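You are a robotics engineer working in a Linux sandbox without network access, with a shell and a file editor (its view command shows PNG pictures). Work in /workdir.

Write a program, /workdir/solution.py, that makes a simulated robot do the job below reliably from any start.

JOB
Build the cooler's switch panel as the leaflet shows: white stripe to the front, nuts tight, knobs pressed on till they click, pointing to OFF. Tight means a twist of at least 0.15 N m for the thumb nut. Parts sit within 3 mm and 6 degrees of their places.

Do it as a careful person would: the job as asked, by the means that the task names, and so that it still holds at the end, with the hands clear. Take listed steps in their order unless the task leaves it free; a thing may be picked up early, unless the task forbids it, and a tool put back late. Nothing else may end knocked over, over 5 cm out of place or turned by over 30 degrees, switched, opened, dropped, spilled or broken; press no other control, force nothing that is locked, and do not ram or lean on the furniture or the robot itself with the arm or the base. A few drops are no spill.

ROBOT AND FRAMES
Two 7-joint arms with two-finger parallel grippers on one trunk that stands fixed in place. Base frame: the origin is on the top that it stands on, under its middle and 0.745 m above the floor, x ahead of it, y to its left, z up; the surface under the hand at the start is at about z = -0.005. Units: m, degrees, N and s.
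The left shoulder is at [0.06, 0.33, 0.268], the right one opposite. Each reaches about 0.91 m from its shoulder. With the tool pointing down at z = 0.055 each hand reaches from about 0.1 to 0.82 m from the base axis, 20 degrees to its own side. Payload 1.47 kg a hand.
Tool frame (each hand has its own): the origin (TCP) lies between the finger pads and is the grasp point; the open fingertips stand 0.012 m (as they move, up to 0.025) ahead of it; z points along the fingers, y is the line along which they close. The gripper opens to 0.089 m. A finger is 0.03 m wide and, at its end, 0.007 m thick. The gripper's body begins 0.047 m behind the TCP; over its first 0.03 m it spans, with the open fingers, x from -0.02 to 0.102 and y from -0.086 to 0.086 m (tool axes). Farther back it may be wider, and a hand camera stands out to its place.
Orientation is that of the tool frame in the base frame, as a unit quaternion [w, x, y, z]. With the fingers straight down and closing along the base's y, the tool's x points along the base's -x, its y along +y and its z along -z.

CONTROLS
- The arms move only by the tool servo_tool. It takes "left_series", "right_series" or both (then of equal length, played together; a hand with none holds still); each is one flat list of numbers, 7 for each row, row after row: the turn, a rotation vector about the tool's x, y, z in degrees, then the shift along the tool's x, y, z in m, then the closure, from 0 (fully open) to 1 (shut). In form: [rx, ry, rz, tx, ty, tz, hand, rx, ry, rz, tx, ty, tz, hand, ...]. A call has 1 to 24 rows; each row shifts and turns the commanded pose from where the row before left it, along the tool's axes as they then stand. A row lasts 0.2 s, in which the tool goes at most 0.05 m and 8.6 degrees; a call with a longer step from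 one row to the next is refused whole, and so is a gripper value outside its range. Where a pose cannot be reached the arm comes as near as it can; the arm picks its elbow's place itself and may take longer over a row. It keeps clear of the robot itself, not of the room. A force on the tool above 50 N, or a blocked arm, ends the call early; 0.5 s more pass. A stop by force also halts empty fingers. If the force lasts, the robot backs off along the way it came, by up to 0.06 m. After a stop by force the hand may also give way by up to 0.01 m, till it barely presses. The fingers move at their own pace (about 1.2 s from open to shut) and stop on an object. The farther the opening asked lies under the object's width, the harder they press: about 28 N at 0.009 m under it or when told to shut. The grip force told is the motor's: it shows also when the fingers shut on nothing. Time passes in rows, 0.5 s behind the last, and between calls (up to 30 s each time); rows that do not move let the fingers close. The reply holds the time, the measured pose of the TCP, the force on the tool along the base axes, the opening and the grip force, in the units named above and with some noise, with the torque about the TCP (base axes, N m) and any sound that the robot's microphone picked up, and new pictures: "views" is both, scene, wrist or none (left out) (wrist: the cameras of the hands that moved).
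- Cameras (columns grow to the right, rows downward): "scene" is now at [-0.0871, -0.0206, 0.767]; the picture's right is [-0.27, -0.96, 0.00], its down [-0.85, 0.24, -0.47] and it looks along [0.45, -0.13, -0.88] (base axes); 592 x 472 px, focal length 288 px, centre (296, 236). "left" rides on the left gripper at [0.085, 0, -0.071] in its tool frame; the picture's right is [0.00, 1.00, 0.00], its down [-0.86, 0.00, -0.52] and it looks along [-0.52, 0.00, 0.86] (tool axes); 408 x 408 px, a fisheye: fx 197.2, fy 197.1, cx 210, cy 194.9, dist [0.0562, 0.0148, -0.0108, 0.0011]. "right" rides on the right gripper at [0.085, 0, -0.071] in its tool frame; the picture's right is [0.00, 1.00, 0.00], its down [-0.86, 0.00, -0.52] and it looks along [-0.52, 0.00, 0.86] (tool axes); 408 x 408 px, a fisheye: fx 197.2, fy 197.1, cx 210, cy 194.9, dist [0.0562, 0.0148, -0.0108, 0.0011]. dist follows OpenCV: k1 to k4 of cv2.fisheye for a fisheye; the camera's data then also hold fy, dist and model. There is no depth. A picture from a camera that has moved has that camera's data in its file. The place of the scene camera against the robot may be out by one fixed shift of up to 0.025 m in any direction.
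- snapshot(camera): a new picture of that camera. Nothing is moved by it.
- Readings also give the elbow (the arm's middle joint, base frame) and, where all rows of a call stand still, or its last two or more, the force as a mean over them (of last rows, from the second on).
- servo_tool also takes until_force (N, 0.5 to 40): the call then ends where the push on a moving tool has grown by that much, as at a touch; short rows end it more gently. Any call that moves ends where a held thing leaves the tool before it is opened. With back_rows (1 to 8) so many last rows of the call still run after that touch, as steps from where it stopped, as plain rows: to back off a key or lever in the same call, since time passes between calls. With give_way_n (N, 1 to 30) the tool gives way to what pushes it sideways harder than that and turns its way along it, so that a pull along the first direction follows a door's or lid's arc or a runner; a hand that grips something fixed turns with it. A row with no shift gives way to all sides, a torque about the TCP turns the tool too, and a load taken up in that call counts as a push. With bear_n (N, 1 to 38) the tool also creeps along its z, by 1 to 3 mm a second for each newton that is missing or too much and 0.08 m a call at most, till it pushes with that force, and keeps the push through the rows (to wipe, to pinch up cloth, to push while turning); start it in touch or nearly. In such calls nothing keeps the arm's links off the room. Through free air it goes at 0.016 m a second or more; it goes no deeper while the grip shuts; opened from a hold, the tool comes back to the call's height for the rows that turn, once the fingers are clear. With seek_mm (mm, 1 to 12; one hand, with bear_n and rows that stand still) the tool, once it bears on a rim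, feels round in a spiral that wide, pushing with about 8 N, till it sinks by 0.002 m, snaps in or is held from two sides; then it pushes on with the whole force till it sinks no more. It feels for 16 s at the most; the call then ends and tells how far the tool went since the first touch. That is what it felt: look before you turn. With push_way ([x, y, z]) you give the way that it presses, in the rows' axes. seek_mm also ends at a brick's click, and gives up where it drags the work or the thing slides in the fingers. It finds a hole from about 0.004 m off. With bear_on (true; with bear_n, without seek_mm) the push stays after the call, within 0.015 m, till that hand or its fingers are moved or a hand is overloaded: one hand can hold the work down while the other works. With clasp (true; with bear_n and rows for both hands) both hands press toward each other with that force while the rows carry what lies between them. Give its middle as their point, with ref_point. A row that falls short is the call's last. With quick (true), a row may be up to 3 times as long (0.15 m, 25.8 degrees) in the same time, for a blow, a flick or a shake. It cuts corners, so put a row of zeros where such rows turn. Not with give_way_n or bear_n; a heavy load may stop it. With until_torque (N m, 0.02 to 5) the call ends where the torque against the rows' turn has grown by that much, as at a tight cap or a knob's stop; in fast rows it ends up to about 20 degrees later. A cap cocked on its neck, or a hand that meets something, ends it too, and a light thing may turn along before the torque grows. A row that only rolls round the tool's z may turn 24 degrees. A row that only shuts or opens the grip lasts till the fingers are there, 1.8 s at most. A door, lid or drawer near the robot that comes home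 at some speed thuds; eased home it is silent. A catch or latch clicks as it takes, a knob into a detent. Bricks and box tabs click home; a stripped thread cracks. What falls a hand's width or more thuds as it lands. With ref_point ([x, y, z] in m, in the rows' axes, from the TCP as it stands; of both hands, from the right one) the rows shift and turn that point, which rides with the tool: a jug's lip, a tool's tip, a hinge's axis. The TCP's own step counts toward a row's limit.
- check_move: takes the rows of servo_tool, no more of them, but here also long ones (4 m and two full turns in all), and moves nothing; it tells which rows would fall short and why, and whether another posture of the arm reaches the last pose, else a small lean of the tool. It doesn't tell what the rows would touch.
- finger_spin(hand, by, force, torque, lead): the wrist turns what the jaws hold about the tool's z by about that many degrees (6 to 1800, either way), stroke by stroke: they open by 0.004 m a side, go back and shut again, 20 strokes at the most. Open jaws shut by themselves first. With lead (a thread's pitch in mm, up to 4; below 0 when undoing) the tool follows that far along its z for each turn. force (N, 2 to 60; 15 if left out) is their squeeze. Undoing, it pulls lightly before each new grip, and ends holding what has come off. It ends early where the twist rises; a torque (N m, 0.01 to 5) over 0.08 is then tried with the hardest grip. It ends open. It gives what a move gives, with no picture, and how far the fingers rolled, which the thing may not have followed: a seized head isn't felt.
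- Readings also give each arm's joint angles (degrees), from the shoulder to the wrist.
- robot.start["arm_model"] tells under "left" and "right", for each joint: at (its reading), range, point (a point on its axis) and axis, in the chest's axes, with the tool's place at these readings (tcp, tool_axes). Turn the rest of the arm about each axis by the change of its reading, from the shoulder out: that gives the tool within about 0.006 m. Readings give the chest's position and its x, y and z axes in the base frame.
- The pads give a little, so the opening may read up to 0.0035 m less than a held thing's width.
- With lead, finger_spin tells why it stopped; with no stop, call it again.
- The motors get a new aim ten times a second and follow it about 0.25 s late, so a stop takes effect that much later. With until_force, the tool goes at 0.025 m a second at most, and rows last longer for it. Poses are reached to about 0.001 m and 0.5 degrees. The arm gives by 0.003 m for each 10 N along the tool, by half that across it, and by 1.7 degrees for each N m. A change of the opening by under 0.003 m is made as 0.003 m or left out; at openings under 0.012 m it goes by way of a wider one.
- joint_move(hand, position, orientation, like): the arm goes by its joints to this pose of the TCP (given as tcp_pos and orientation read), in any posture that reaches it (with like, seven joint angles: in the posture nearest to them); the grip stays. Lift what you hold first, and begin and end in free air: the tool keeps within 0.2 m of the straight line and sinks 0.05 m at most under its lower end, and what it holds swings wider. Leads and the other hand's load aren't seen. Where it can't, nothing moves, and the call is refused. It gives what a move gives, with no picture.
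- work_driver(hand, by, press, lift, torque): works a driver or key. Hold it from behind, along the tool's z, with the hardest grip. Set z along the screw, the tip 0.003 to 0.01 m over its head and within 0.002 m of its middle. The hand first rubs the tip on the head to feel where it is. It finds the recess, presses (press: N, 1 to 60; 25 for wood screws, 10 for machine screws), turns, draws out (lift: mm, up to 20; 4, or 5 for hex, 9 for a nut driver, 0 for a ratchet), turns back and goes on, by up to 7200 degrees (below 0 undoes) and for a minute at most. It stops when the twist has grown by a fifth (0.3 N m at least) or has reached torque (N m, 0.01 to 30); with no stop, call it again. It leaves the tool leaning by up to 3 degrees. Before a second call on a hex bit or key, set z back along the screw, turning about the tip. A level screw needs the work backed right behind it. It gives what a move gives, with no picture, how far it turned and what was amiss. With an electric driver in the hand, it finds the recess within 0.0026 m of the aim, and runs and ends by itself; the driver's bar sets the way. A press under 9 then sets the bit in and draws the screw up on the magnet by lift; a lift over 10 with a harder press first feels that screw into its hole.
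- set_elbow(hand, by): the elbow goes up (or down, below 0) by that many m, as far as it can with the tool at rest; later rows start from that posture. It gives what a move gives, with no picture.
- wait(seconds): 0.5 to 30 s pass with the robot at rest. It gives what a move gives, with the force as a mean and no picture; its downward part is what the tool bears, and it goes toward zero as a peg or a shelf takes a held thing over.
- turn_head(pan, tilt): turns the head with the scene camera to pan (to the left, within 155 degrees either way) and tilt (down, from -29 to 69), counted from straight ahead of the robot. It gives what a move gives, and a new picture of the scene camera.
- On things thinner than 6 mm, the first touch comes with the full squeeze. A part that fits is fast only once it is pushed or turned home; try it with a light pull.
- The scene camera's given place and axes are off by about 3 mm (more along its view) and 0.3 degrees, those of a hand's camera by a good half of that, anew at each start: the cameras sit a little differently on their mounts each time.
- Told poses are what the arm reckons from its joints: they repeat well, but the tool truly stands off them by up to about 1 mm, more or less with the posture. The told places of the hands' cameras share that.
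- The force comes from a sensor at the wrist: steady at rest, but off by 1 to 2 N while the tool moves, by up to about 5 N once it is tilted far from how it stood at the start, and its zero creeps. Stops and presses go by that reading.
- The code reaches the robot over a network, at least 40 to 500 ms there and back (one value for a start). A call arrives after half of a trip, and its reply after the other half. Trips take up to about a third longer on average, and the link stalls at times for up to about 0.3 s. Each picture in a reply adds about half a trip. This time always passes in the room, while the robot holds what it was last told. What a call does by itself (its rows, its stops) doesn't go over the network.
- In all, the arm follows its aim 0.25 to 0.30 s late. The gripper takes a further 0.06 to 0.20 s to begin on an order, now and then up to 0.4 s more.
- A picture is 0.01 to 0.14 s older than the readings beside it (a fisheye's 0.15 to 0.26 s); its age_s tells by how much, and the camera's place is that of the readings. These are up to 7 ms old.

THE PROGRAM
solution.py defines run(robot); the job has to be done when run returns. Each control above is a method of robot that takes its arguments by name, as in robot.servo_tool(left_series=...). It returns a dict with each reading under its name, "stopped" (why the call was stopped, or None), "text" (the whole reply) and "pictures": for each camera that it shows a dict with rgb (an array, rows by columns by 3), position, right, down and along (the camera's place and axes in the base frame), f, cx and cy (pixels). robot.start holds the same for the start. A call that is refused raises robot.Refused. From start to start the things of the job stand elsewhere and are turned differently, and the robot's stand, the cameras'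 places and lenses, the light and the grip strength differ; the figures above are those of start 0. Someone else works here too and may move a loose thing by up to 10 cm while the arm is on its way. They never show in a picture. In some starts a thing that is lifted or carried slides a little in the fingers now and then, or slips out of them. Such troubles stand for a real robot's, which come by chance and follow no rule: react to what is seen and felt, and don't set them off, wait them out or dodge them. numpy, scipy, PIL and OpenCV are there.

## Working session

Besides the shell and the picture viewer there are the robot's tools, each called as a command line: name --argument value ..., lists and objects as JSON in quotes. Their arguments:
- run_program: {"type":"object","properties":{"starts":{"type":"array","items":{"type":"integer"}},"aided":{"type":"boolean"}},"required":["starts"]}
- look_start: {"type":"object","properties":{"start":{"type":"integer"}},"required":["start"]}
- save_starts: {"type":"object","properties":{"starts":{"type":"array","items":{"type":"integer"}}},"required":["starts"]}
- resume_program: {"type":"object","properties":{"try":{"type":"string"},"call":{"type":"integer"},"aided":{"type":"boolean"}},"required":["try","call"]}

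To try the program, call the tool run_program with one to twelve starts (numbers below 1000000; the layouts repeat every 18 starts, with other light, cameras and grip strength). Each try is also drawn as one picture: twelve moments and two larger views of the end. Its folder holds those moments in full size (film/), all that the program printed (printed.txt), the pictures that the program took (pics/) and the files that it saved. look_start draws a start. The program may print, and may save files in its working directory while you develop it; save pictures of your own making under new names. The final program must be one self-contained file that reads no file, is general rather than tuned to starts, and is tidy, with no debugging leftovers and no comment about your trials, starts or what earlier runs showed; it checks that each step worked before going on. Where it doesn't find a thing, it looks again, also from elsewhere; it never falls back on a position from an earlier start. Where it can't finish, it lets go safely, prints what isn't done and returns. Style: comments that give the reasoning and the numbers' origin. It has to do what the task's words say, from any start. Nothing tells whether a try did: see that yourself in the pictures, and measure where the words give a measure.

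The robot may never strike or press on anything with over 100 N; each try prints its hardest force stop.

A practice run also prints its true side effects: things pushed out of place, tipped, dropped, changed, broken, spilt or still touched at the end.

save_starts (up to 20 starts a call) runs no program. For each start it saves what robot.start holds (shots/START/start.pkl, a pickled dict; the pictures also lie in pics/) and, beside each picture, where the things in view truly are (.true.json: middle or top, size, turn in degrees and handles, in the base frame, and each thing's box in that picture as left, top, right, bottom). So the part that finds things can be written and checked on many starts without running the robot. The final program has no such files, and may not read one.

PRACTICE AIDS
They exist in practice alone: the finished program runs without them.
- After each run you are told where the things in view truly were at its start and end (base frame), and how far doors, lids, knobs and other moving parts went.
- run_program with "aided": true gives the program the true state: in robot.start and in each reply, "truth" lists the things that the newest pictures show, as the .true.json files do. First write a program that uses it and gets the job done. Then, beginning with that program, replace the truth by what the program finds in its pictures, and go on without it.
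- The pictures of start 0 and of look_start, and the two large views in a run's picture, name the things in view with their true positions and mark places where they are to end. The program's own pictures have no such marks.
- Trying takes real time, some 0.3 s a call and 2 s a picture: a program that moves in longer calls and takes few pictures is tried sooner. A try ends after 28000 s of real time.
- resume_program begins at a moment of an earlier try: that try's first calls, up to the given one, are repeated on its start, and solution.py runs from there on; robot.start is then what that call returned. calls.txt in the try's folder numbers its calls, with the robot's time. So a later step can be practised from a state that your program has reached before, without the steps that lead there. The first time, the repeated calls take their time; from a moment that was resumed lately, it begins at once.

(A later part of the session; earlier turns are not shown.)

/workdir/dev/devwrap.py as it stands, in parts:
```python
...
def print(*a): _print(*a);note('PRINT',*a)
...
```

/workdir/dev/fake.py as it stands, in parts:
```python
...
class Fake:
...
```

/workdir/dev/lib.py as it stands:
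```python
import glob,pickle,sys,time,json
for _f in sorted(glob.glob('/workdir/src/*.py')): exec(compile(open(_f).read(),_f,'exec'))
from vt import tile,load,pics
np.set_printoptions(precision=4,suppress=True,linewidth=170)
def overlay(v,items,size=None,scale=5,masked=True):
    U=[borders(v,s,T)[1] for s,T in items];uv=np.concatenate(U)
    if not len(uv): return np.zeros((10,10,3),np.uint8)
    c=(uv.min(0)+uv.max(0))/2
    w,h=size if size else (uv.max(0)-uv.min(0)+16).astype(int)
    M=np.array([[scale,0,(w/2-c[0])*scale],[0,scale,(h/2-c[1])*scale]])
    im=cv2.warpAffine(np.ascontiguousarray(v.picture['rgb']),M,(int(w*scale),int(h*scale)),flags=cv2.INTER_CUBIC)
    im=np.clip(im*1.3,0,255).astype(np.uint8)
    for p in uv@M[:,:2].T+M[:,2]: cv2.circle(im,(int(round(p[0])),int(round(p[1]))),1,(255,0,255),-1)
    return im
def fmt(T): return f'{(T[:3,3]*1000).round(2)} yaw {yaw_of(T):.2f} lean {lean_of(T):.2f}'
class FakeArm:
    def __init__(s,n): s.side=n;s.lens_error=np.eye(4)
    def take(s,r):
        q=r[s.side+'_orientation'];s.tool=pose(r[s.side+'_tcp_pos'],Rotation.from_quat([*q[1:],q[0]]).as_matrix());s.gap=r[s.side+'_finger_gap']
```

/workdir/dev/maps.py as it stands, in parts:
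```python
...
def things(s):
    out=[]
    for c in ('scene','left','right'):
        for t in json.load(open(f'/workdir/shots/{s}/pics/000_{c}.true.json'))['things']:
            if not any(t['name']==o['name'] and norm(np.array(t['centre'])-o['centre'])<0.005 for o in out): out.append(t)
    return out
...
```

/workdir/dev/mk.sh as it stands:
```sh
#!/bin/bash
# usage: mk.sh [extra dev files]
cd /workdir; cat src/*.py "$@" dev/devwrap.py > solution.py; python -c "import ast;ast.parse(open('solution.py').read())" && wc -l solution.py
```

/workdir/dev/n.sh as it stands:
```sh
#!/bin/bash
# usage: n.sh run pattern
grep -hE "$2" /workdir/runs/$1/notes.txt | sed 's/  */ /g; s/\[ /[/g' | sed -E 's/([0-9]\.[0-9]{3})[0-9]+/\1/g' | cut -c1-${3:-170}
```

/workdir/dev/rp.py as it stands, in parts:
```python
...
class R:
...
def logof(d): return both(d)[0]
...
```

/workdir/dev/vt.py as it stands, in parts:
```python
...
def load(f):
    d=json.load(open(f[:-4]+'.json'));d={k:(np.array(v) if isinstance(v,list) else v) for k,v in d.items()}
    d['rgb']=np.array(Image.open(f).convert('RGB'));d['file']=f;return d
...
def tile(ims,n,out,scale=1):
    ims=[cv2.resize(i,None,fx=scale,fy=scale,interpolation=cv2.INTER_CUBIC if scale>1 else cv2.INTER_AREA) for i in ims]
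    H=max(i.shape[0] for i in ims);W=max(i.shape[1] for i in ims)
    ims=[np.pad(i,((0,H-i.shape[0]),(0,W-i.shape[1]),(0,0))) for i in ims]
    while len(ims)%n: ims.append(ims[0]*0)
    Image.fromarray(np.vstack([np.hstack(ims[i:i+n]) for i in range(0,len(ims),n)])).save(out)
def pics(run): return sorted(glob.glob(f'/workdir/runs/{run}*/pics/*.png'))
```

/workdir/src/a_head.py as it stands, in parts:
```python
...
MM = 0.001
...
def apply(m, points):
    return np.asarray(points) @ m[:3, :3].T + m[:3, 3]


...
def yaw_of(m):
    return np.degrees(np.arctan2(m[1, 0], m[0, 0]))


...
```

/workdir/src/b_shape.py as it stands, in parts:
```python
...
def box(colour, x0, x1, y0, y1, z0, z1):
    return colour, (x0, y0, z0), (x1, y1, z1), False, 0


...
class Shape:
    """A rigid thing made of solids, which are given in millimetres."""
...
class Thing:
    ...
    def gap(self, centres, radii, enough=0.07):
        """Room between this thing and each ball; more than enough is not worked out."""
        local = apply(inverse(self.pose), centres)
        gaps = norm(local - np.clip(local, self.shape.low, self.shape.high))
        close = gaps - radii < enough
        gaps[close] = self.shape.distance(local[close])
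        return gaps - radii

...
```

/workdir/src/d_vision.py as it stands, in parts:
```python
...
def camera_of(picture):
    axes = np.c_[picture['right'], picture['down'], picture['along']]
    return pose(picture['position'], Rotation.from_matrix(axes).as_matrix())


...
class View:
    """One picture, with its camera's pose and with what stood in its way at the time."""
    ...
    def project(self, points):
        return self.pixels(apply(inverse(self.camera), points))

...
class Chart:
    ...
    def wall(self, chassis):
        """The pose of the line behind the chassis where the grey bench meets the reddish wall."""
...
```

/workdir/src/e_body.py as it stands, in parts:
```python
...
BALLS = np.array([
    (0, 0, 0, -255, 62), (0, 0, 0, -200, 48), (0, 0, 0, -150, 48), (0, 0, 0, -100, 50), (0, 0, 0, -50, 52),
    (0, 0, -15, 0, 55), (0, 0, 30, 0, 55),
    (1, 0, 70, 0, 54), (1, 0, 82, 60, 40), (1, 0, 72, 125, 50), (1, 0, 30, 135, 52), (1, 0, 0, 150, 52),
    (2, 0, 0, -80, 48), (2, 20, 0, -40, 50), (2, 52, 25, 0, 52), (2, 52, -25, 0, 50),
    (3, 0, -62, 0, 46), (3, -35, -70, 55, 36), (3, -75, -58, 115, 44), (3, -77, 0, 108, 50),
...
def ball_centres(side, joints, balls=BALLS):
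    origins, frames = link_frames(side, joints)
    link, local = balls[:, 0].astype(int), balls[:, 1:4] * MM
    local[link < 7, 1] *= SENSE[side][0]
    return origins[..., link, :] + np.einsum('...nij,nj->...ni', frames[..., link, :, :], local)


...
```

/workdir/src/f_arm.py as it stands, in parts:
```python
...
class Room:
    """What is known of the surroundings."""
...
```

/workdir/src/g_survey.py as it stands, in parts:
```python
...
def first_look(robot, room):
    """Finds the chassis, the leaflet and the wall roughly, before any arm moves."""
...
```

View /workdir/runs/013_start28/film.png

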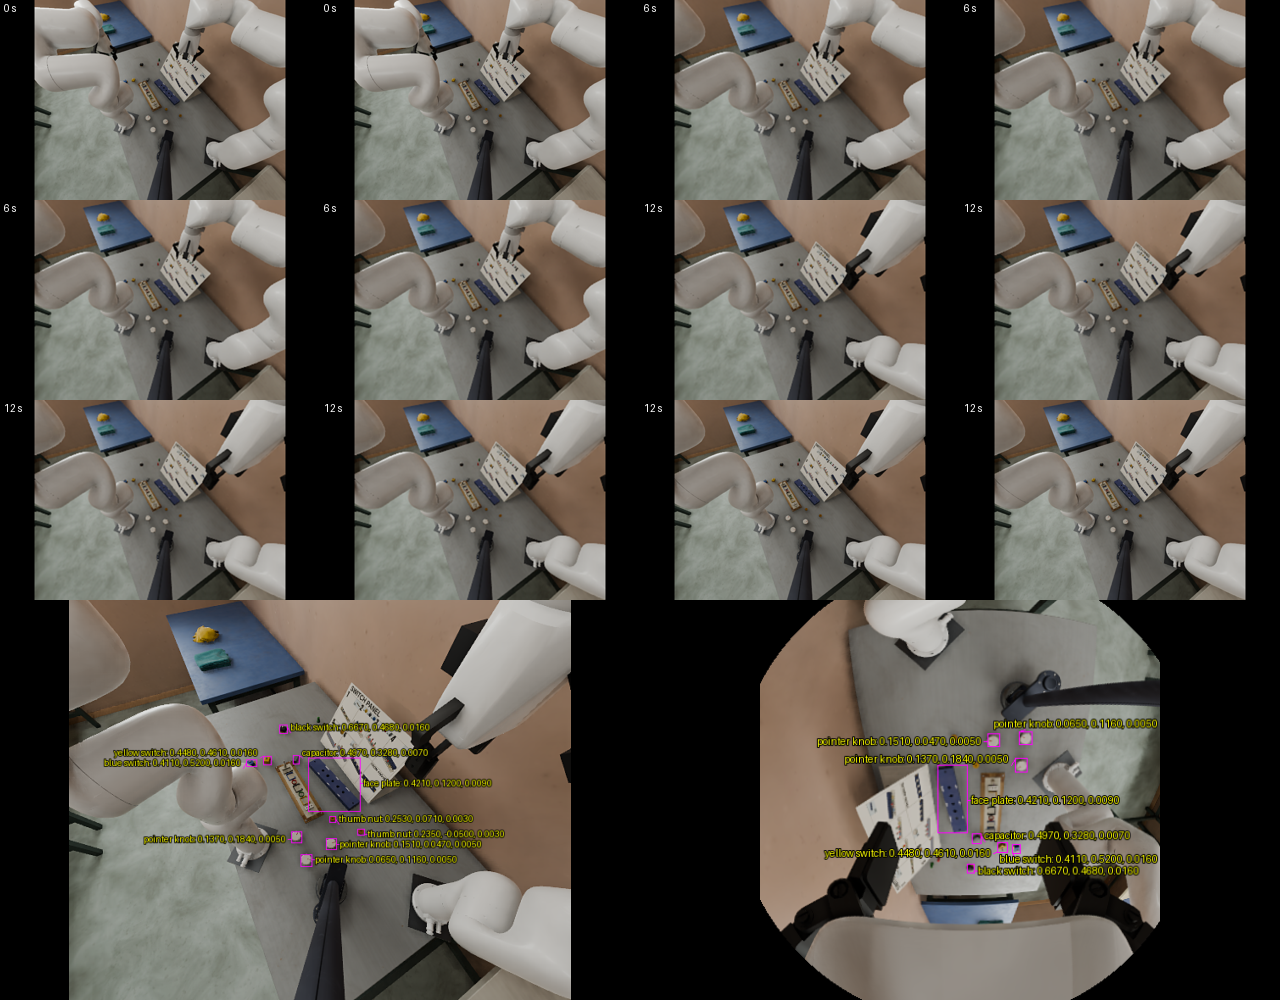

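```bash
cd /workdir/dev && cat > /tmp/q.py <<'E'
import sys;sys.path.insert(0,'/workdir/dev')
from rp import *
L=logof('013_start28')
rb=R(L[0][2]);room=Room(rb);first_look(rb,room);print('wall',fmt(room.wall.pose),L[0][2]['pictures']['scene']['position'],L[0][2]['head pan, tilt'])
for c,k,r in L:
    q=np.array(r['right_joint angles']);C=ball_centres('right',q);print(c,q,r['right_tcp_pos'],r['right_wrist_force'],r['right_elbow'],r['left_joint angles'])
print(np.c_[BALLS[:,0],C,room.wall.gap(C,BALLS[:,4]*MM,1),room.body[1].gap(C,BALLS[:,4]*MM,1)][14:30])
print(L[-1][2]['text'][-300:])
E
python /tmp/q.py; ls ../runs/013_start28/film ../runs/013_start28/pics; ./n.sh 013_start22 'refused' 200 | uniq | head -8
```

```text
wall [685.13 -31.45  -5.  ] yaw -132.00 lean 0.00 [-0.0858  0.0243  0.7689] [18.2, 60.7]
start [  35.    13.     8.2   81.4   -1.9   85.7 -136.8] [0.4618, 0.0308, 0.3465] [0.0, 0.0, 0.0] [0.1511, -0.2571, 0.542] [-66.2, -22.3, 28.4, 124.1, 10.6, 75.8, 137.8]
servo_tool [  35.    13.     8.2   81.4   -1.9   85.7 -136.8] [0.4618, 0.0308, 0.3464] [0.1, 0.1, 0.1] [0.1511, -0.2571, 0.542] [-66.1, -22.0, 27.1, 116.0, 9.8, 83.8, 138.2]
servo_tool [  35.    13.1    8.2   80.7   -1.9   86.3 -136.8] [0.4617, 0.0304, 0.35] [-0.1, 0.0, 0.2] [0.1519, -0.2568, 0.542] [-66.1, -22.0, 27.1, 115.9, 9.8, 83.8, 138.2]
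joint_move [  35.    13.1    8.3   80.7   -1.9   86.3 -136.8] [0.4616, 0.0306, 0.35] [-0.2, -0.1, 0.2] [0.1519, -0.2568, 0.542] [-65.8, -22.2, -0.1, 75.3, -0.2, 126.7, 138.4]
joint_move [  69.   -16.9    1.1  128.8    0.4   67.9 -155.2] [0.1914, 0.0357, 0.2616] [0.0, -0.1, 0.3] [0.0461, -0.3628, 0.564] [-65.7, -22.2, -0.1, 75.2, -0.2, 126.8, 138.3]
servo_tool [  69.   -16.9    1.1  128.7    0.4   68.  -155.2] [0.1919, 0.0358, 0.2616] [0.2, 0.0, 0.2] [0.0472, -0.362, 0.564] [-65.7, -22.2, -0.1, 75.2, -0.2, 126.8, 138.3]
joint_move [  67.4  -23.2    2.1   81.2    1.   121.9 -154.9] [0.1434, -0.0848, 0.558] [-0.3, -0.2, 0.4] [0.032, -0.3911, 0.5579] [-65.7, -22.2, -0.1, 75.2, -0.2, 126.8, 138.3]
[[ 2.      0.0089 -0.3829  0.5574  0.2154  0.2854]
 [ 2.      0.0556 -0.4006  0.5581  0.1708  0.3107]
 [ 3.      0.0904 -0.4132  0.5589  0.1405  0.3349]
 [ 3.      0.107  -0.3894  0.6178  0.1541  0.3056]
 [ 3.      0.1054 -0.357   0.6833  0.169   0.2495]
 [ 3.      0.0487 -0.3431  0.6805  0.2144  0.2084]
 [ 4.      0.066  -0.296   0.7124  0.2371  0.1706]
 [ 4.      0.0806 -0.2562  0.7389  0.2529  0.1428]
 [ 4.      0.1417 -0.2289  0.768   0.2337  0.1786]
 [ 4.      0.1687 -0.1756  0.8051  0.2473  0.1841]
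 [ 5.      0.1171 -0.1567  0.8051  0.2933  0.1257]
 [ 5.      0.1433 -0.0853  0.8272  0.3206  0.1489]
 [ 5.      0.1433 -0.0853  0.7902  0.3227  0.1421]
 [ 5.      0.1433 -0.0852  0.7502  0.3247  0.1397]
 [ 7.      0.1433 -0.0851  0.7034  0.3247  0.1456]
 [ 7.      0.1433 -0.0851  0.6684  0.3248  0.1572]]
on: [-0.0, 0.0001, 0.268]
chest axes: [[1.0, 0.0, 0.0], [0.0, 1.0, 0.0], [0.0, 0.0, 1.0]]
head pan, tilt: [18.2, 60.7]
hardest press of base, trunk or arm so far: 67 N
stops so far: 1
stopped (right hand): the arm was blocked (forearm on something outside); the commanded pose is now the measured one
../runs/013_start28/film:
00_0s.png
01_0s.png
02_6s.png
03_6s.png
04_6s.png
05_6s.png
06_12s.png
07_12s.png
08_12s.png
09_12s.png
10_12s.png
11_12s.png

../runs/013_start28/pics:
000_left.json
000_left.png
000_right.json
000_right.png
000_scene.json
000_scene.png
006_right.json
006_right.png
[881/1118#571] refused right [59.7 57.3 -108.4 124. -126.9 -85. 56.9] [-27.012 -5.480 0. 141.817 0. 43.663 114.167]
[884/1122#572] refused right [67.4 41.8 -82.1 126. -96.9 -50.7 37.7] [-12.103 -28.531 0. 162.333 0. 46.198 56.9 ]
[885/1125#573] refused right [93.1 44.6 -117.6 135.9 -111.1 -64.2 43.4] [85.532 13.592 -26.669 131.352 -23.565 19.363 -8.575 ]
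[885/1125#573] refused right [93.1 44.6 -117.6 135.9 -111.1 -64.2 43.4] [92.338 24.395 -62.896 134.518 -55.110 -10.740 9.7 ]
[888/1130#574] refused right [93.1 44.6 -117.5 135.9 -111. -64.1 43.4] [25.945 -49.048 0. 173.101 0. 55.946 32. ]
[890/1133#575] refused right [92.8 45.5 -120.3 131.6 -113.9 -68.5 46.9] [-4.008 -1.120 0. 130.981 0. 50.139 43.4 ]
[895/1141#576] refused right [77.2 35.7 -88.5 132. -85.7 -41.1 33.5] [9.928 -13.638 0. 138.921 0. 54.717 96.289]
[895/1142#576] refused right [77.2 35.7 -88.5 132. -85.7 -41.1 33.5] [14.736 -7.657 0. 134.529 0. 53.127 33.5 ]
```

```bash
cd /workdir && cat > /tmp/look.py <<'E'

def run(robot):
    room = Room(robot)
    first_look(robot, room)
    ahead = yaw_of(room.chassis.pose) + 90
    for pan in (-70, 0, 70):
        robot.turn_head(pan=float(ahead + pan), tilt=8)
E
dev/mk.sh /tmp/look.py
```

```text
1805 solution.py
```

run_program --starts '[28,19,22,26]'

```text
start 28: the program ran to its end; ended at 9 s after 3 calls; force stops 0; side effects: none; picture: runs/014_start28/film.png
truly, at the start (base frame, m): blue switch middle [0.411, 0.52, 0.016], turned -122.0 degrees; black switch middle [0.667, 0.468, 0.016], turned 90.0 degrees; yellow switch middle [0.448, 0.461, 0.016], turned 12.0 degrees; capacitor middle [0.497, 0.328, 0.007], turned -92.0 degrees; pilot lamp middle [0.727, 0.302, 0.012], turned 130.0 degrees; face plate middle [0.421, 0.12, 0.009], turned 54.0 degrees; thumb nut middle [0.253, 0.071, 0.003], turned -77.0 degrees; thumb nut middle [0.235, -0.05, 0.003], turned -43.0 degrees; pointer knob middle [0.137, 0.184, 0.005], turned -100.0 degrees; pointer knob middle [0.065, 0.116, 0.005], turned -164.0 degrees; pointer knob middle [0.151, 0.047, 0.005], turned -148.0 degrees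; panel leaflet middle [0.583, 0.035, 0.129], turned -133.0 degrees; panel chassis middle [0.344, 0.258, 0.027], turned -133.0 degrees
truly, at the end (base frame, m): blue switch middle [0.411, 0.52, 0.016], turned -122.0 degrees; black switch middle [0.667, 0.468, 0.016], turned 90.0 degrees; yellow switch middle [0.448, 0.461, 0.016], turned 12.0 degrees; capacitor middle [0.497, 0.328, 0.007], turned -92.0 degrees; pilot lamp middle [0.727, 0.302, 0.012], turned 130.0 degrees; fuse holder middle [0.795, 0.311, 0.012], turned 115.0 degrees; face plate middle [0.421, 0.12, 0.009], turned 54.0 degrees; thumb nut middle [0.253, 0.071, 0.003], turned -77.0 degrees; thumb nut middle [0.235, -0.05, 0.003], turned -43.0 degrees; pointer knob middle [0.137, 0.184, 0.005], turned -100.0 degrees; pointer knob middle [0.065, 0.116, 0.005], turned -164.0 degrees; pointer knob middle [0.151, 0.047, 0.005], turned -148.0 degrees; panel leaflet middle [0.583, 0.035, 0.129], turned -133.0 degrees; panel chassis middle [0.344, 0.258, 0.027], turned -133.0 degrees

start 19: the program ran to its end; ended at 9 s after 3 calls; force stops 0; side effects: none; picture: runs/014_start19/film.png
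truly, at the start (base frame, m): blue switch middle [0.124, 0.648, 0.02], turned -55.0 degrees; black switch middle [0.229, 0.69, 0.02], turned 91.0 degrees; yellow switch middle [0.069, 0.541, 0.02], turned 40.0 degrees; capacitor middle [0.084, 0.443, 0.01], turned 104.0 degrees; pilot lamp middle [0.268, 0.626, 0.015], turned 152.0 degrees; fuse holder middle [0.231, 0.738, 0.016], turned 112.0 degrees; face plate middle [0.324, 0.423, 0.013], turned -89.0 degrees; thumb nut middle [0.318, 0.111, 0.007], turned 14.0 degrees; thumb nut middle [0.34, 0.027, 0.007], turned 21.0 degrees; pointer knob middle [0.338, 0.2, 0.009], turned -64.0 degrees; pointer knob middle [0.241, 0.114, 0.009], turned -104.0 degrees; pointer knob middle [0.18, -0.024, 0.009], turned -67.0 degrees; panel leaflet middle [0.495, 0.221, 0.133], turned -88.0 degrees; panel chassis middle [0.224, 0.33, 0.03], turned -86.0 degrees
truly, at the end (base frame, m): blue switch middle [0.124, 0.648, 0.02], turned -55.0 degrees; black switch middle [0.229, 0.69, 0.02], turned 91.0 degrees; yellow switch middle [0.069, 0.541, 0.02], turned 40.0 degrees; capacitor middle [0.084, 0.443, 0.01], turned 104.0 degrees; pilot lamp middle [0.268, 0.626, 0.015], turned 152.0 degrees; fuse holder middle [0.231, 0.738, 0.016], turned 112.0 degrees; face plate middle [0.324, 0.423, 0.013], turned -89.0 degrees; thumb nut middle [0.318, 0.111, 0.007], turned 14.0 degrees; thumb nut middle [0.34, 0.027, 0.007], turned 21.0 degrees; pointer knob middle [0.338, 0.2, 0.009], turned -64.0 degrees; pointer knob middle [0.241, 0.114, 0.009], turned -104.0 degrees; pointer knob middle [0.18, -0.024, 0.009], turned -67.0 degrees; panel leaflet middle [0.495, 0.221, 0.133], turned -88.0 degrees; panel chassis middle [0.224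, 0.33, 0.03], turned -86.0 degrees

start 22: the program ran to its end; ended at 7 s after 3 calls; force stops 0; side effects: none; picture: runs/014_start22/film.png
truly, at the start (base frame, m): blue switch middle [0.375, 0.337, 0.012], turned 176.0 degrees; black switch middle [0.381, 0.432, 0.012], turned 179.0 degrees; yellow switch middle [0.332, 0.25, 0.012], turned -176.0 degrees; capacitor middle [0.405, 0.283, 0.002], turned 161.0 degrees; pilot lamp middle [0.417, 0.187, 0.007], turned -109.0 degrees; fuse holder middle [0.513, 0.341, 0.008], turned 112.0 degrees; face plate middle [0.389, 0.01, 0.005], turned -75.0 degrees; thumb nut middle [0.388, -0.2, -0.001], turned -19.0 degrees; thumb nut middle [0.442, -0.202, -0.001], turned 37.0 degrees; pointer knob middle [0.209, -0.172, 0.001], turned -49.0 degrees; pointer knob middle [0.257, -0.271, 0.001], turned -110.0 degrees; pointer knob middle [0.263, -0.364, 0.001], turned -108.0 degrees; panel leaflet middle [0.615, 0.018, 0.125], turned -90.0 degrees; panel chassis middle [0.276, 0.023, 0.022], turned -89.0 degrees
truly, at the end (base frame, m): blue switch middle [0.375, 0.337, 0.012], turned 176.0 degrees; black switch middle [0.381, 0.432, 0.012], turned 179.0 degrees; yellow switch middle [0.332, 0.25, 0.012], turned -176.0 degrees; capacitor middle [0.405, 0.283, 0.002], turned 161.0 degrees; pilot lamp middle [0.417, 0.187, 0.007], turned -109.0 degrees; fuse holder middle [0.513, 0.341, 0.008], turned 112.0 degrees; face plate middle [0.389, 0.01, 0.005], turned -75.0 degrees; thumb nut middle [0.388, -0.2, -0.001], turned -19.0 degrees; thumb nut middle [0.442, -0.202, -0.001], turned 37.0 degrees; pointer knob middle [0.209, -0.172, 0.001], turned -49.0 degrees; pointer knob middle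 [0.257, -0.271, 0.001], turned -110.0 degrees; pointer knob middle [0.263, -0.364, 0.001], turned -108.0 degrees; panel leaflet middle [0.615, 0.018, 0.125], turned -90.0 degrees; panel chassis middle [0.276, 0.023, 0.022], turned -89.0 degrees

start 26: the program ran to its end; ended at 8 s after 3 calls; force stops 0; side effects: none; picture: runs/014_start26/film.png
truly, at the start (base frame, m): blue switch middle [0.252, 0.025, 0.015], turned 47.0 degrees; black switch middle [0.055, 0.075, 0.015], turned 173.0 degrees; yellow switch middle [0.296, -0.095, 0.015], turned -14.0 degrees; capacitor middle [0.235, 0.084, 0.006], turned 11.0 degrees; pilot lamp middle [0.371, -0.2, 0.011], turned 112.0 degrees; face plate middle [0.278, -0.316, 0.008], turned -75.0 degrees; thumb nut middle [0.394, -0.445, 0.002], turned -28.0 degrees; thumb nut middle [0.288, -0.527, 0.002], turned -7.0 degrees; pointer knob middle [0.11, -0.539, 0.004], turned -79.0 degrees; pointer knob middle [0.214, -0.582, 0.004], turned 140.0 degrees; pointer knob middle [0.326, -0.623, 0.004], turned -111.0 degrees; panel leaflet middle [0.511, -0.235, 0.128], turned -83.0 degrees; panel chassis middle [0.179, -0.282, 0.026], turned -83.0 degrees
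truly, at the end (base frame, m): blue switch middle [0.252, 0.025, 0.015], turned 47.0 degrees; black switch middle [0.055, 0.075, 0.015], turned 173.0 degrees; yellow switch middle [0.296, -0.095, 0.015], turned -14.0 degrees; capacitor middle [0.235, 0.084, 0.006], turned 11.0 degrees; pilot lamp middle [0.371, -0.2, 0.011], turned 112.0 degrees; face plate middle [0.278, -0.316, 0.008], turned -75.0 degrees; thumb nut middle [0.394, -0.445, 0.002], turned -28.0 degrees; thumb nut middle [0.288, -0.527, 0.002], turned -7.0 degrees; pointer knob middle [0.11, -0.539, 0.004], turned -79.0 degrees; pointer knob middle [0.214, -0.582, 0.004], turned 140.0 degrees; pointer knob middle [0.326, -0.623, 0.004], turned -111.0 degrees; panel leaflet middle [0.511, -0.235, 0.128], turned -83.0 degrees; panel chassis middle [0.179, -0.282, 0.026], turned -83.0 degrees
```

save_starts --starts '[18,19,20,21,22,23,24,25,26,27,28,29,30,31,32,33,34,35,36,37]'

```text
shots/18: start.pkl, pics/000_scene.true.json, pics/000_right.true.json, pics/000_left.true.json
shots/19: start.pkl, pics/000_scene.true.json, pics/000_right.true.json, pics/000_left.true.json
shots/20: start.pkl, pics/000_scene.true.json, pics/000_right.true.json, pics/000_left.true.json
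shots/21: start.pkl, pics/000_scene.true.json, pics/000_right.true.json, pics/000_left.true.json
shots/22: start.pkl, pics/000_scene.true.json, pics/000_right.true.json, pics/000_left.true.json
shots/23: start.pkl, pics/000_scene.true.json, pics/000_right.true.json, pics/000_left.true.json
shots/24: start.pkl, pics/000_scene.true.json, pics/000_right.true.json, pics/000_left.true.json
shots/25: start.pkl, pics/000_scene.true.json, pics/000_right.true.json, pics/000_left.true.json
shots/26: start.pkl, pics/000_scene.true.json, pics/000_right.true.json, pics/000_left.true.json
shots/27: start.pkl, pics/000_scene.true.json, pics/000_right.true.json, pics/000_left.true.json
shots/28: start.pkl, pics/000_scene.true.json, pics/000_right.true.json, pics/000_left.true.json
shots/29: start.pkl, pics/000_scene.true.json, pics/000_right.true.json, pics/000_left.true.json
shots/30: start.pkl, pics/000_scene.true.json, pics/000_right.true.json, pics/000_left.true.json
shots/31: start.pkl, pics/000_scene.true.json, pics/000_right.true.json, pics/000_left.true.json
shots/32: start.pkl, pics/000_scene.true.json, pics/000_right.true.json, pics/000_left.true.json
shots/33: start.pkl, pics/000_scene.true.json, pics/000_right.true.json, pics/000_left.true.json
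shots/34: start.pkl, pics/000_scene.true.json, pics/000_right.true.json, pics/000_left.true.json
shots/35: start.pkl, pics/000_scene.true.json, pics/000_right.true.json, pics/000_left.true.json
shots/36: start.pkl, pics/000_scene.true.json, pics/000_right.true.json, pics/000_left.true.json
shots/37: start.pkl, pics/000_scene.true.json, pics/000_right.true.json, pics/000_left.true.json
```

```bash
cd /workdir/dev && python -c "
from vt import *
tile([load(f)['rgb'] for n in (28,19,22,26) for f in pics(f'014_start{n}') if '000_' not in f],3,'/tmp/a.png',0.75)"
```

```text
(no output)
```

View /tmp/a.png

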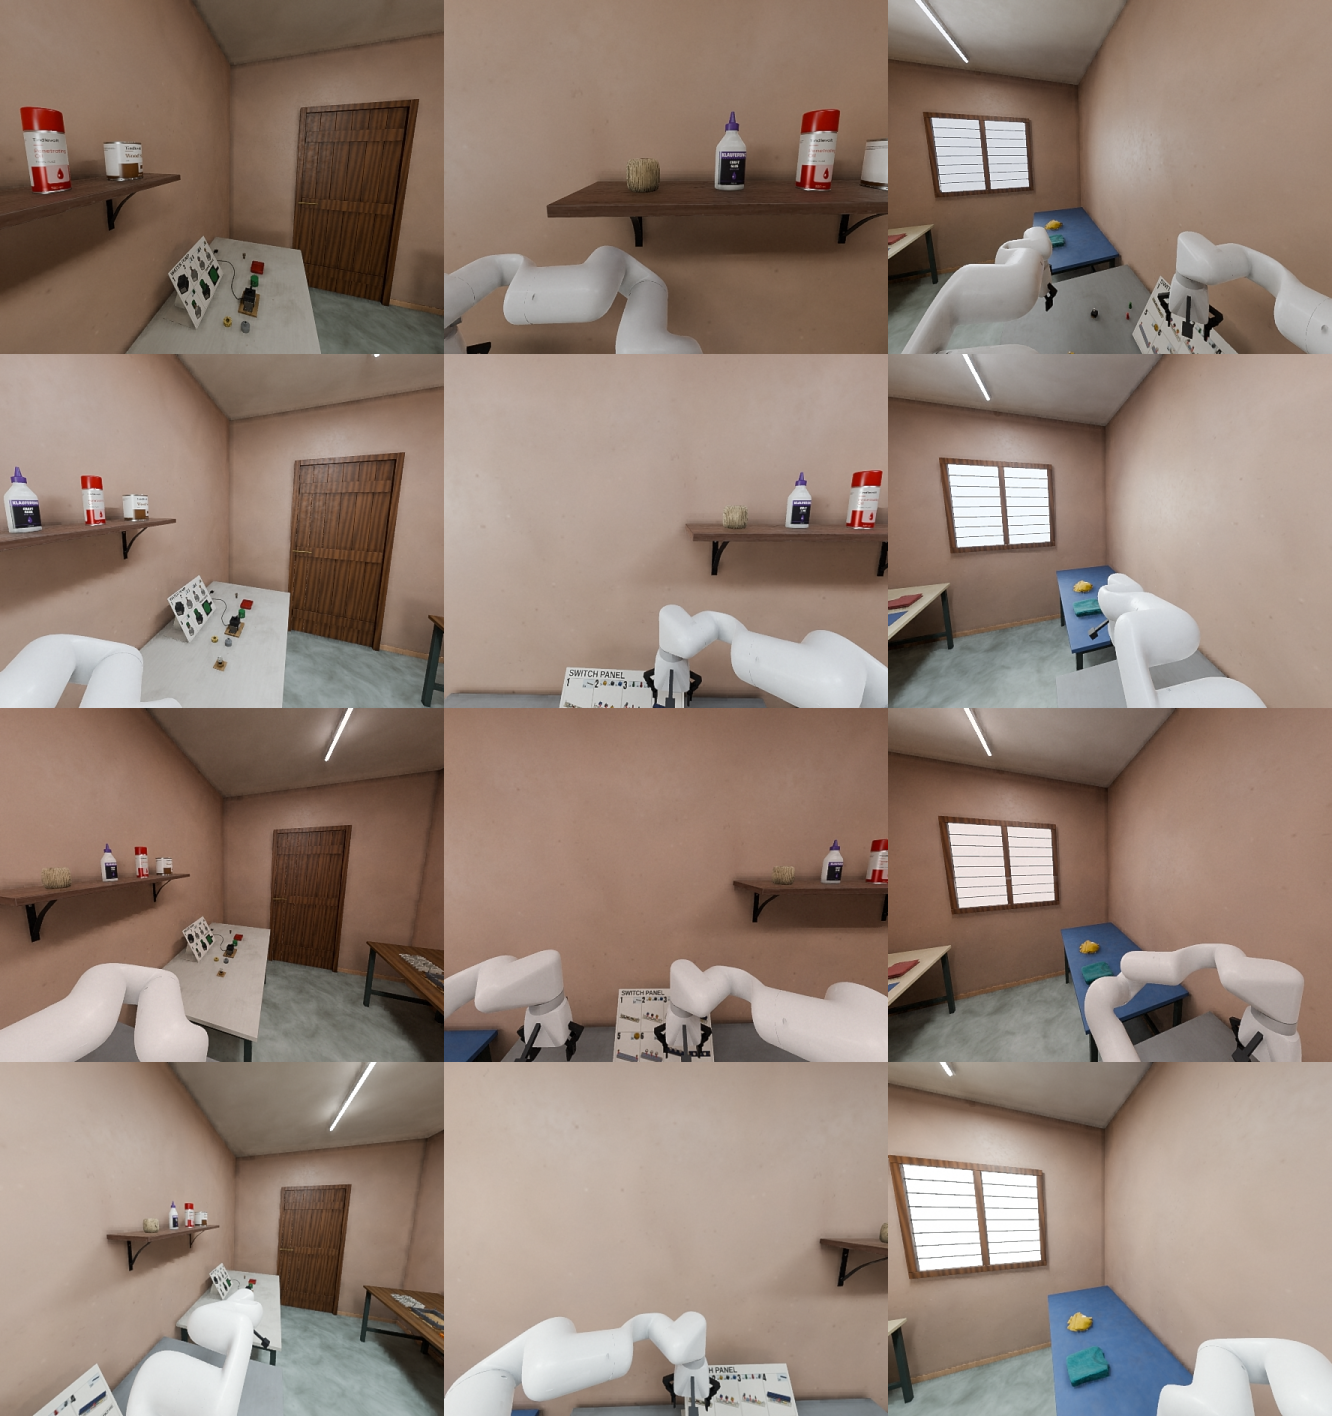

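save_starts --starts '[38,39,40,41,42,43,44,45,46,47,48,49,50,51,52,53,54,55,56,57]'

```text
shots/38: start.pkl, pics/000_scene.true.json, pics/000_right.true.json, pics/000_left.true.json
shots/39: start.pkl, pics/000_scene.true.json, pics/000_right.true.json, pics/000_left.true.json
shots/40: start.pkl, pics/000_scene.true.json, pics/000_right.true.json, pics/000_left.true.json
shots/41: start.pkl, pics/000_scene.true.json, pics/000_right.true.json, pics/000_left.true.json
shots/42: start.pkl, pics/000_scene.true.json, pics/000_right.true.json, pics/000_left.true.json
shots/43: start.pkl, pics/000_scene.true.json, pics/000_right.true.json, pics/000_left.true.json
shots/44: start.pkl, pics/000_scene.true.json, pics/000_right.true.json, pics/000_left.true.json
shots/45: start.pkl, pics/000_scene.true.json, pics/000_right.true.json, pics/000_left.true.json
shots/46: start.pkl, pics/000_scene.true.json, pics/000_right.true.json, pics/000_left.true.json
shots/47: start.pkl, pics/000_scene.true.json, pics/000_right.true.json, pics/000_left.true.json
shots/48: start.pkl, pics/000_scene.true.json, pics/000_right.true.json, pics/000_left.true.json
shots/49: start.pkl, pics/000_scene.true.json, pics/000_right.true.json, pics/000_left.true.json
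shots/50: start.pkl, pics/000_scene.true.json, pics/000_right.true.json, pics/000_left.true.json
shots/51: start.pkl, pics/000_scene.true.json, pics/000_right.true.json, pics/000_left.true.json
shots/52: start.pkl, pics/000_scene.true.json, pics/000_right.true.json, pics/000_left.true.json
shots/53: start.pkl, pics/000_scene.true.json, pics/000_right.true.json, pics/000_left.true.json
shots/54: start.pkl, pics/000_scene.true.json, pics/000_right.true.json, pics/000_left.true.json
shots/55: start.pkl, pics/000_scene.true.json, pics/000_right.true.json, pics/000_left.true.json
shots/56: start.pkl, pics/000_scene.true.json, pics/000_right.true.json, pics/000_left.true.json
shots/57: start.pkl, pics/000_scene.true.json, pics/000_right.true.json, pics/000_left.true.json
```

```bash
cd /workdir/dev && cat maps.py | head -20; cat > /tmp/q.py <<'E'
import sys;sys.path.insert(0,'/workdir/dev')
from fake import *
import lib;lib.note=lambda *a:None
ims=[]
S=Shape(box('black',-3000,3000,-220,0,715,740))
for n in (28,22):
    rb=Fake(n);room=Room(rb);first_look(rb,room)
    for f in [f for f in pics(f'014_start{n}') if '000_' not in f][:2]:
        p=load(f);v=View(p,camera_of(p),None);im=p['rgb'].copy()
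        for y,z,c in ((0,0.74,(0,255,0)),(-0.22,0.74,(255,0,255)),(-0.22,0.715,(255,0,255)),(0,0.57,(0,255,255)),(0,0,(255,255,0))):
            P=apply(room.wall.pose,np.c_[np.arange(-1,2,0.05),np.full(60,y),np.full(60,z)])
            for u in v.project(P):
                if abs(u).max()<2000: cv2.circle(im,tuple(map(int,u)),1,c,-1)
        ims.append(im[100:400])
tile(ims,2,'/tmp/a.png')
rows=[]
for n in range(58):
    T=things(n);c=[t for t in T if 'chassis' in t['name']]
    rows.append(f"{c[0]['centre'][0]:.2f} {c[0]['centre'][1]:5.2f} {c[0]['yaw']:4.0f}" if c else '?')
for i in range(18): print(i,' | '.join(rows[i::18]))
E
python /tmp/q.py
```

```text
from lib import *
def things(s):
    out=[]
    for c in ('scene','left','right'):
        for t in json.load(open(f'/workdir/shots/{s}/pics/000_{c}.true.json'))['things']:
            if not any(t['name']==o['name'] and norm(np.array(t['centre'])-o['centre'])<0.005 for o in out): out.append(t)
    return out
if __name__=='__main__':
    col={'blue':(0,80,255),'black':(0,0,0),'yellow':(220,190,0),'capac':(120,120,120),'lamp':(255,0,0),'fuse':(0,160,0),'plate':(30,30,130),'nut':(180,110,0),'knob':(255,0,255),'leaflet':(0,200,200),'chassis':(150,100,50)}
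    ims=[]
    for s in range(18):
        im=np.full((520,640,3),255,np.uint8);S=340
        px=lambda p:(int(320-p[1]*S),int(370-p[0]*S))
        for y in (.33,-.33):
            cv2.circle(im,px((.06,y)),int(.065*S),(150,150,150),-1);cv2.circle(im,px((.06,y)),int(.725*S),(200,200,200),1);cv2.circle(im,px((.06,y)),int(.21*S),(200,200,200),1)
        cv2.circle(im,px((0,0)),int(.05*S),(60,60,60),-1);cv2.line(im,px((.07,0)),px((-.16,0)),(60,60,60),10)
        T=things(s)
        for t in T:
            c=[v for k,v in col.items() if k in t['name']];c=c[0] if c else (0,255,0)
            P=apply(pose(t['centre'],yaw=t['yaw']),np.array([[1,1,0],[1,-1,0],[-1,-1,0],[-1,1,0]])*np.array(t['size'])/2)
0 0.35 -0.24  -43 | 0.35 -0.24  -43 | 0.35 -0.24  -43 | 0.37  0.24 -133
1 0.22  0.33  -86 | 0.22  0.33  -86 | 0.22  0.33  -86 | 0.25 -0.07  -86
2 0.37 -0.26  -47 | 0.37 -0.26  -47 | 0.37 -0.26  -47 | 0.37 -0.26  -47
3 0.35 -0.26  -49 | 0.35 -0.26  -49 | 0.35 -0.26  -49 | 0.35 -0.26  -49
4 0.33 -0.21  -44 | 0.28  0.02  -89 | 0.33 -0.21  -44
5 0.33 -0.23  -44 | 0.33 -0.23  -44 | 0.33 -0.23  -44
6 0.35  0.24 -139 | 0.24 -0.09  -94 | 0.35  0.24 -139
7 0.28 -0.16  -44 | 0.28 -0.16  -44 | 0.28 -0.16  -44
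8 ? | 0.18 -0.28  -83 | 0.29  0.08  -83
9 0.27  0.28  -96 | 0.25  0.08  -96 | 0.25  0.08  -96
10 0.34  0.26 -133 | 0.34  0.26 -133 | 0.34  0.26 -133
11 0.38 -0.24  -47 | 0.27  0.11  -92 | 0.38 -0.24  -47
12 0.21 -0.03  -92 | 0.35  0.24 -137 | 0.21 -0.03  -92
13 0.25 -0.32  -91 | 0.25 -0.01  -91 | 0.25 -0.32  -91
14 0.31 -0.22  -49 | 0.31 -0.22  -49 | 0.31 -0.22  -49
15 0.29  0.05  -96 | 0.29  0.05  -96 | 0.33 -0.27  -51
16 0.36  0.26 -132 | 0.33 -0.18  -42 | 0.36  0.26 -132
17 ? | 0.29  0.01  -95 | ?
```

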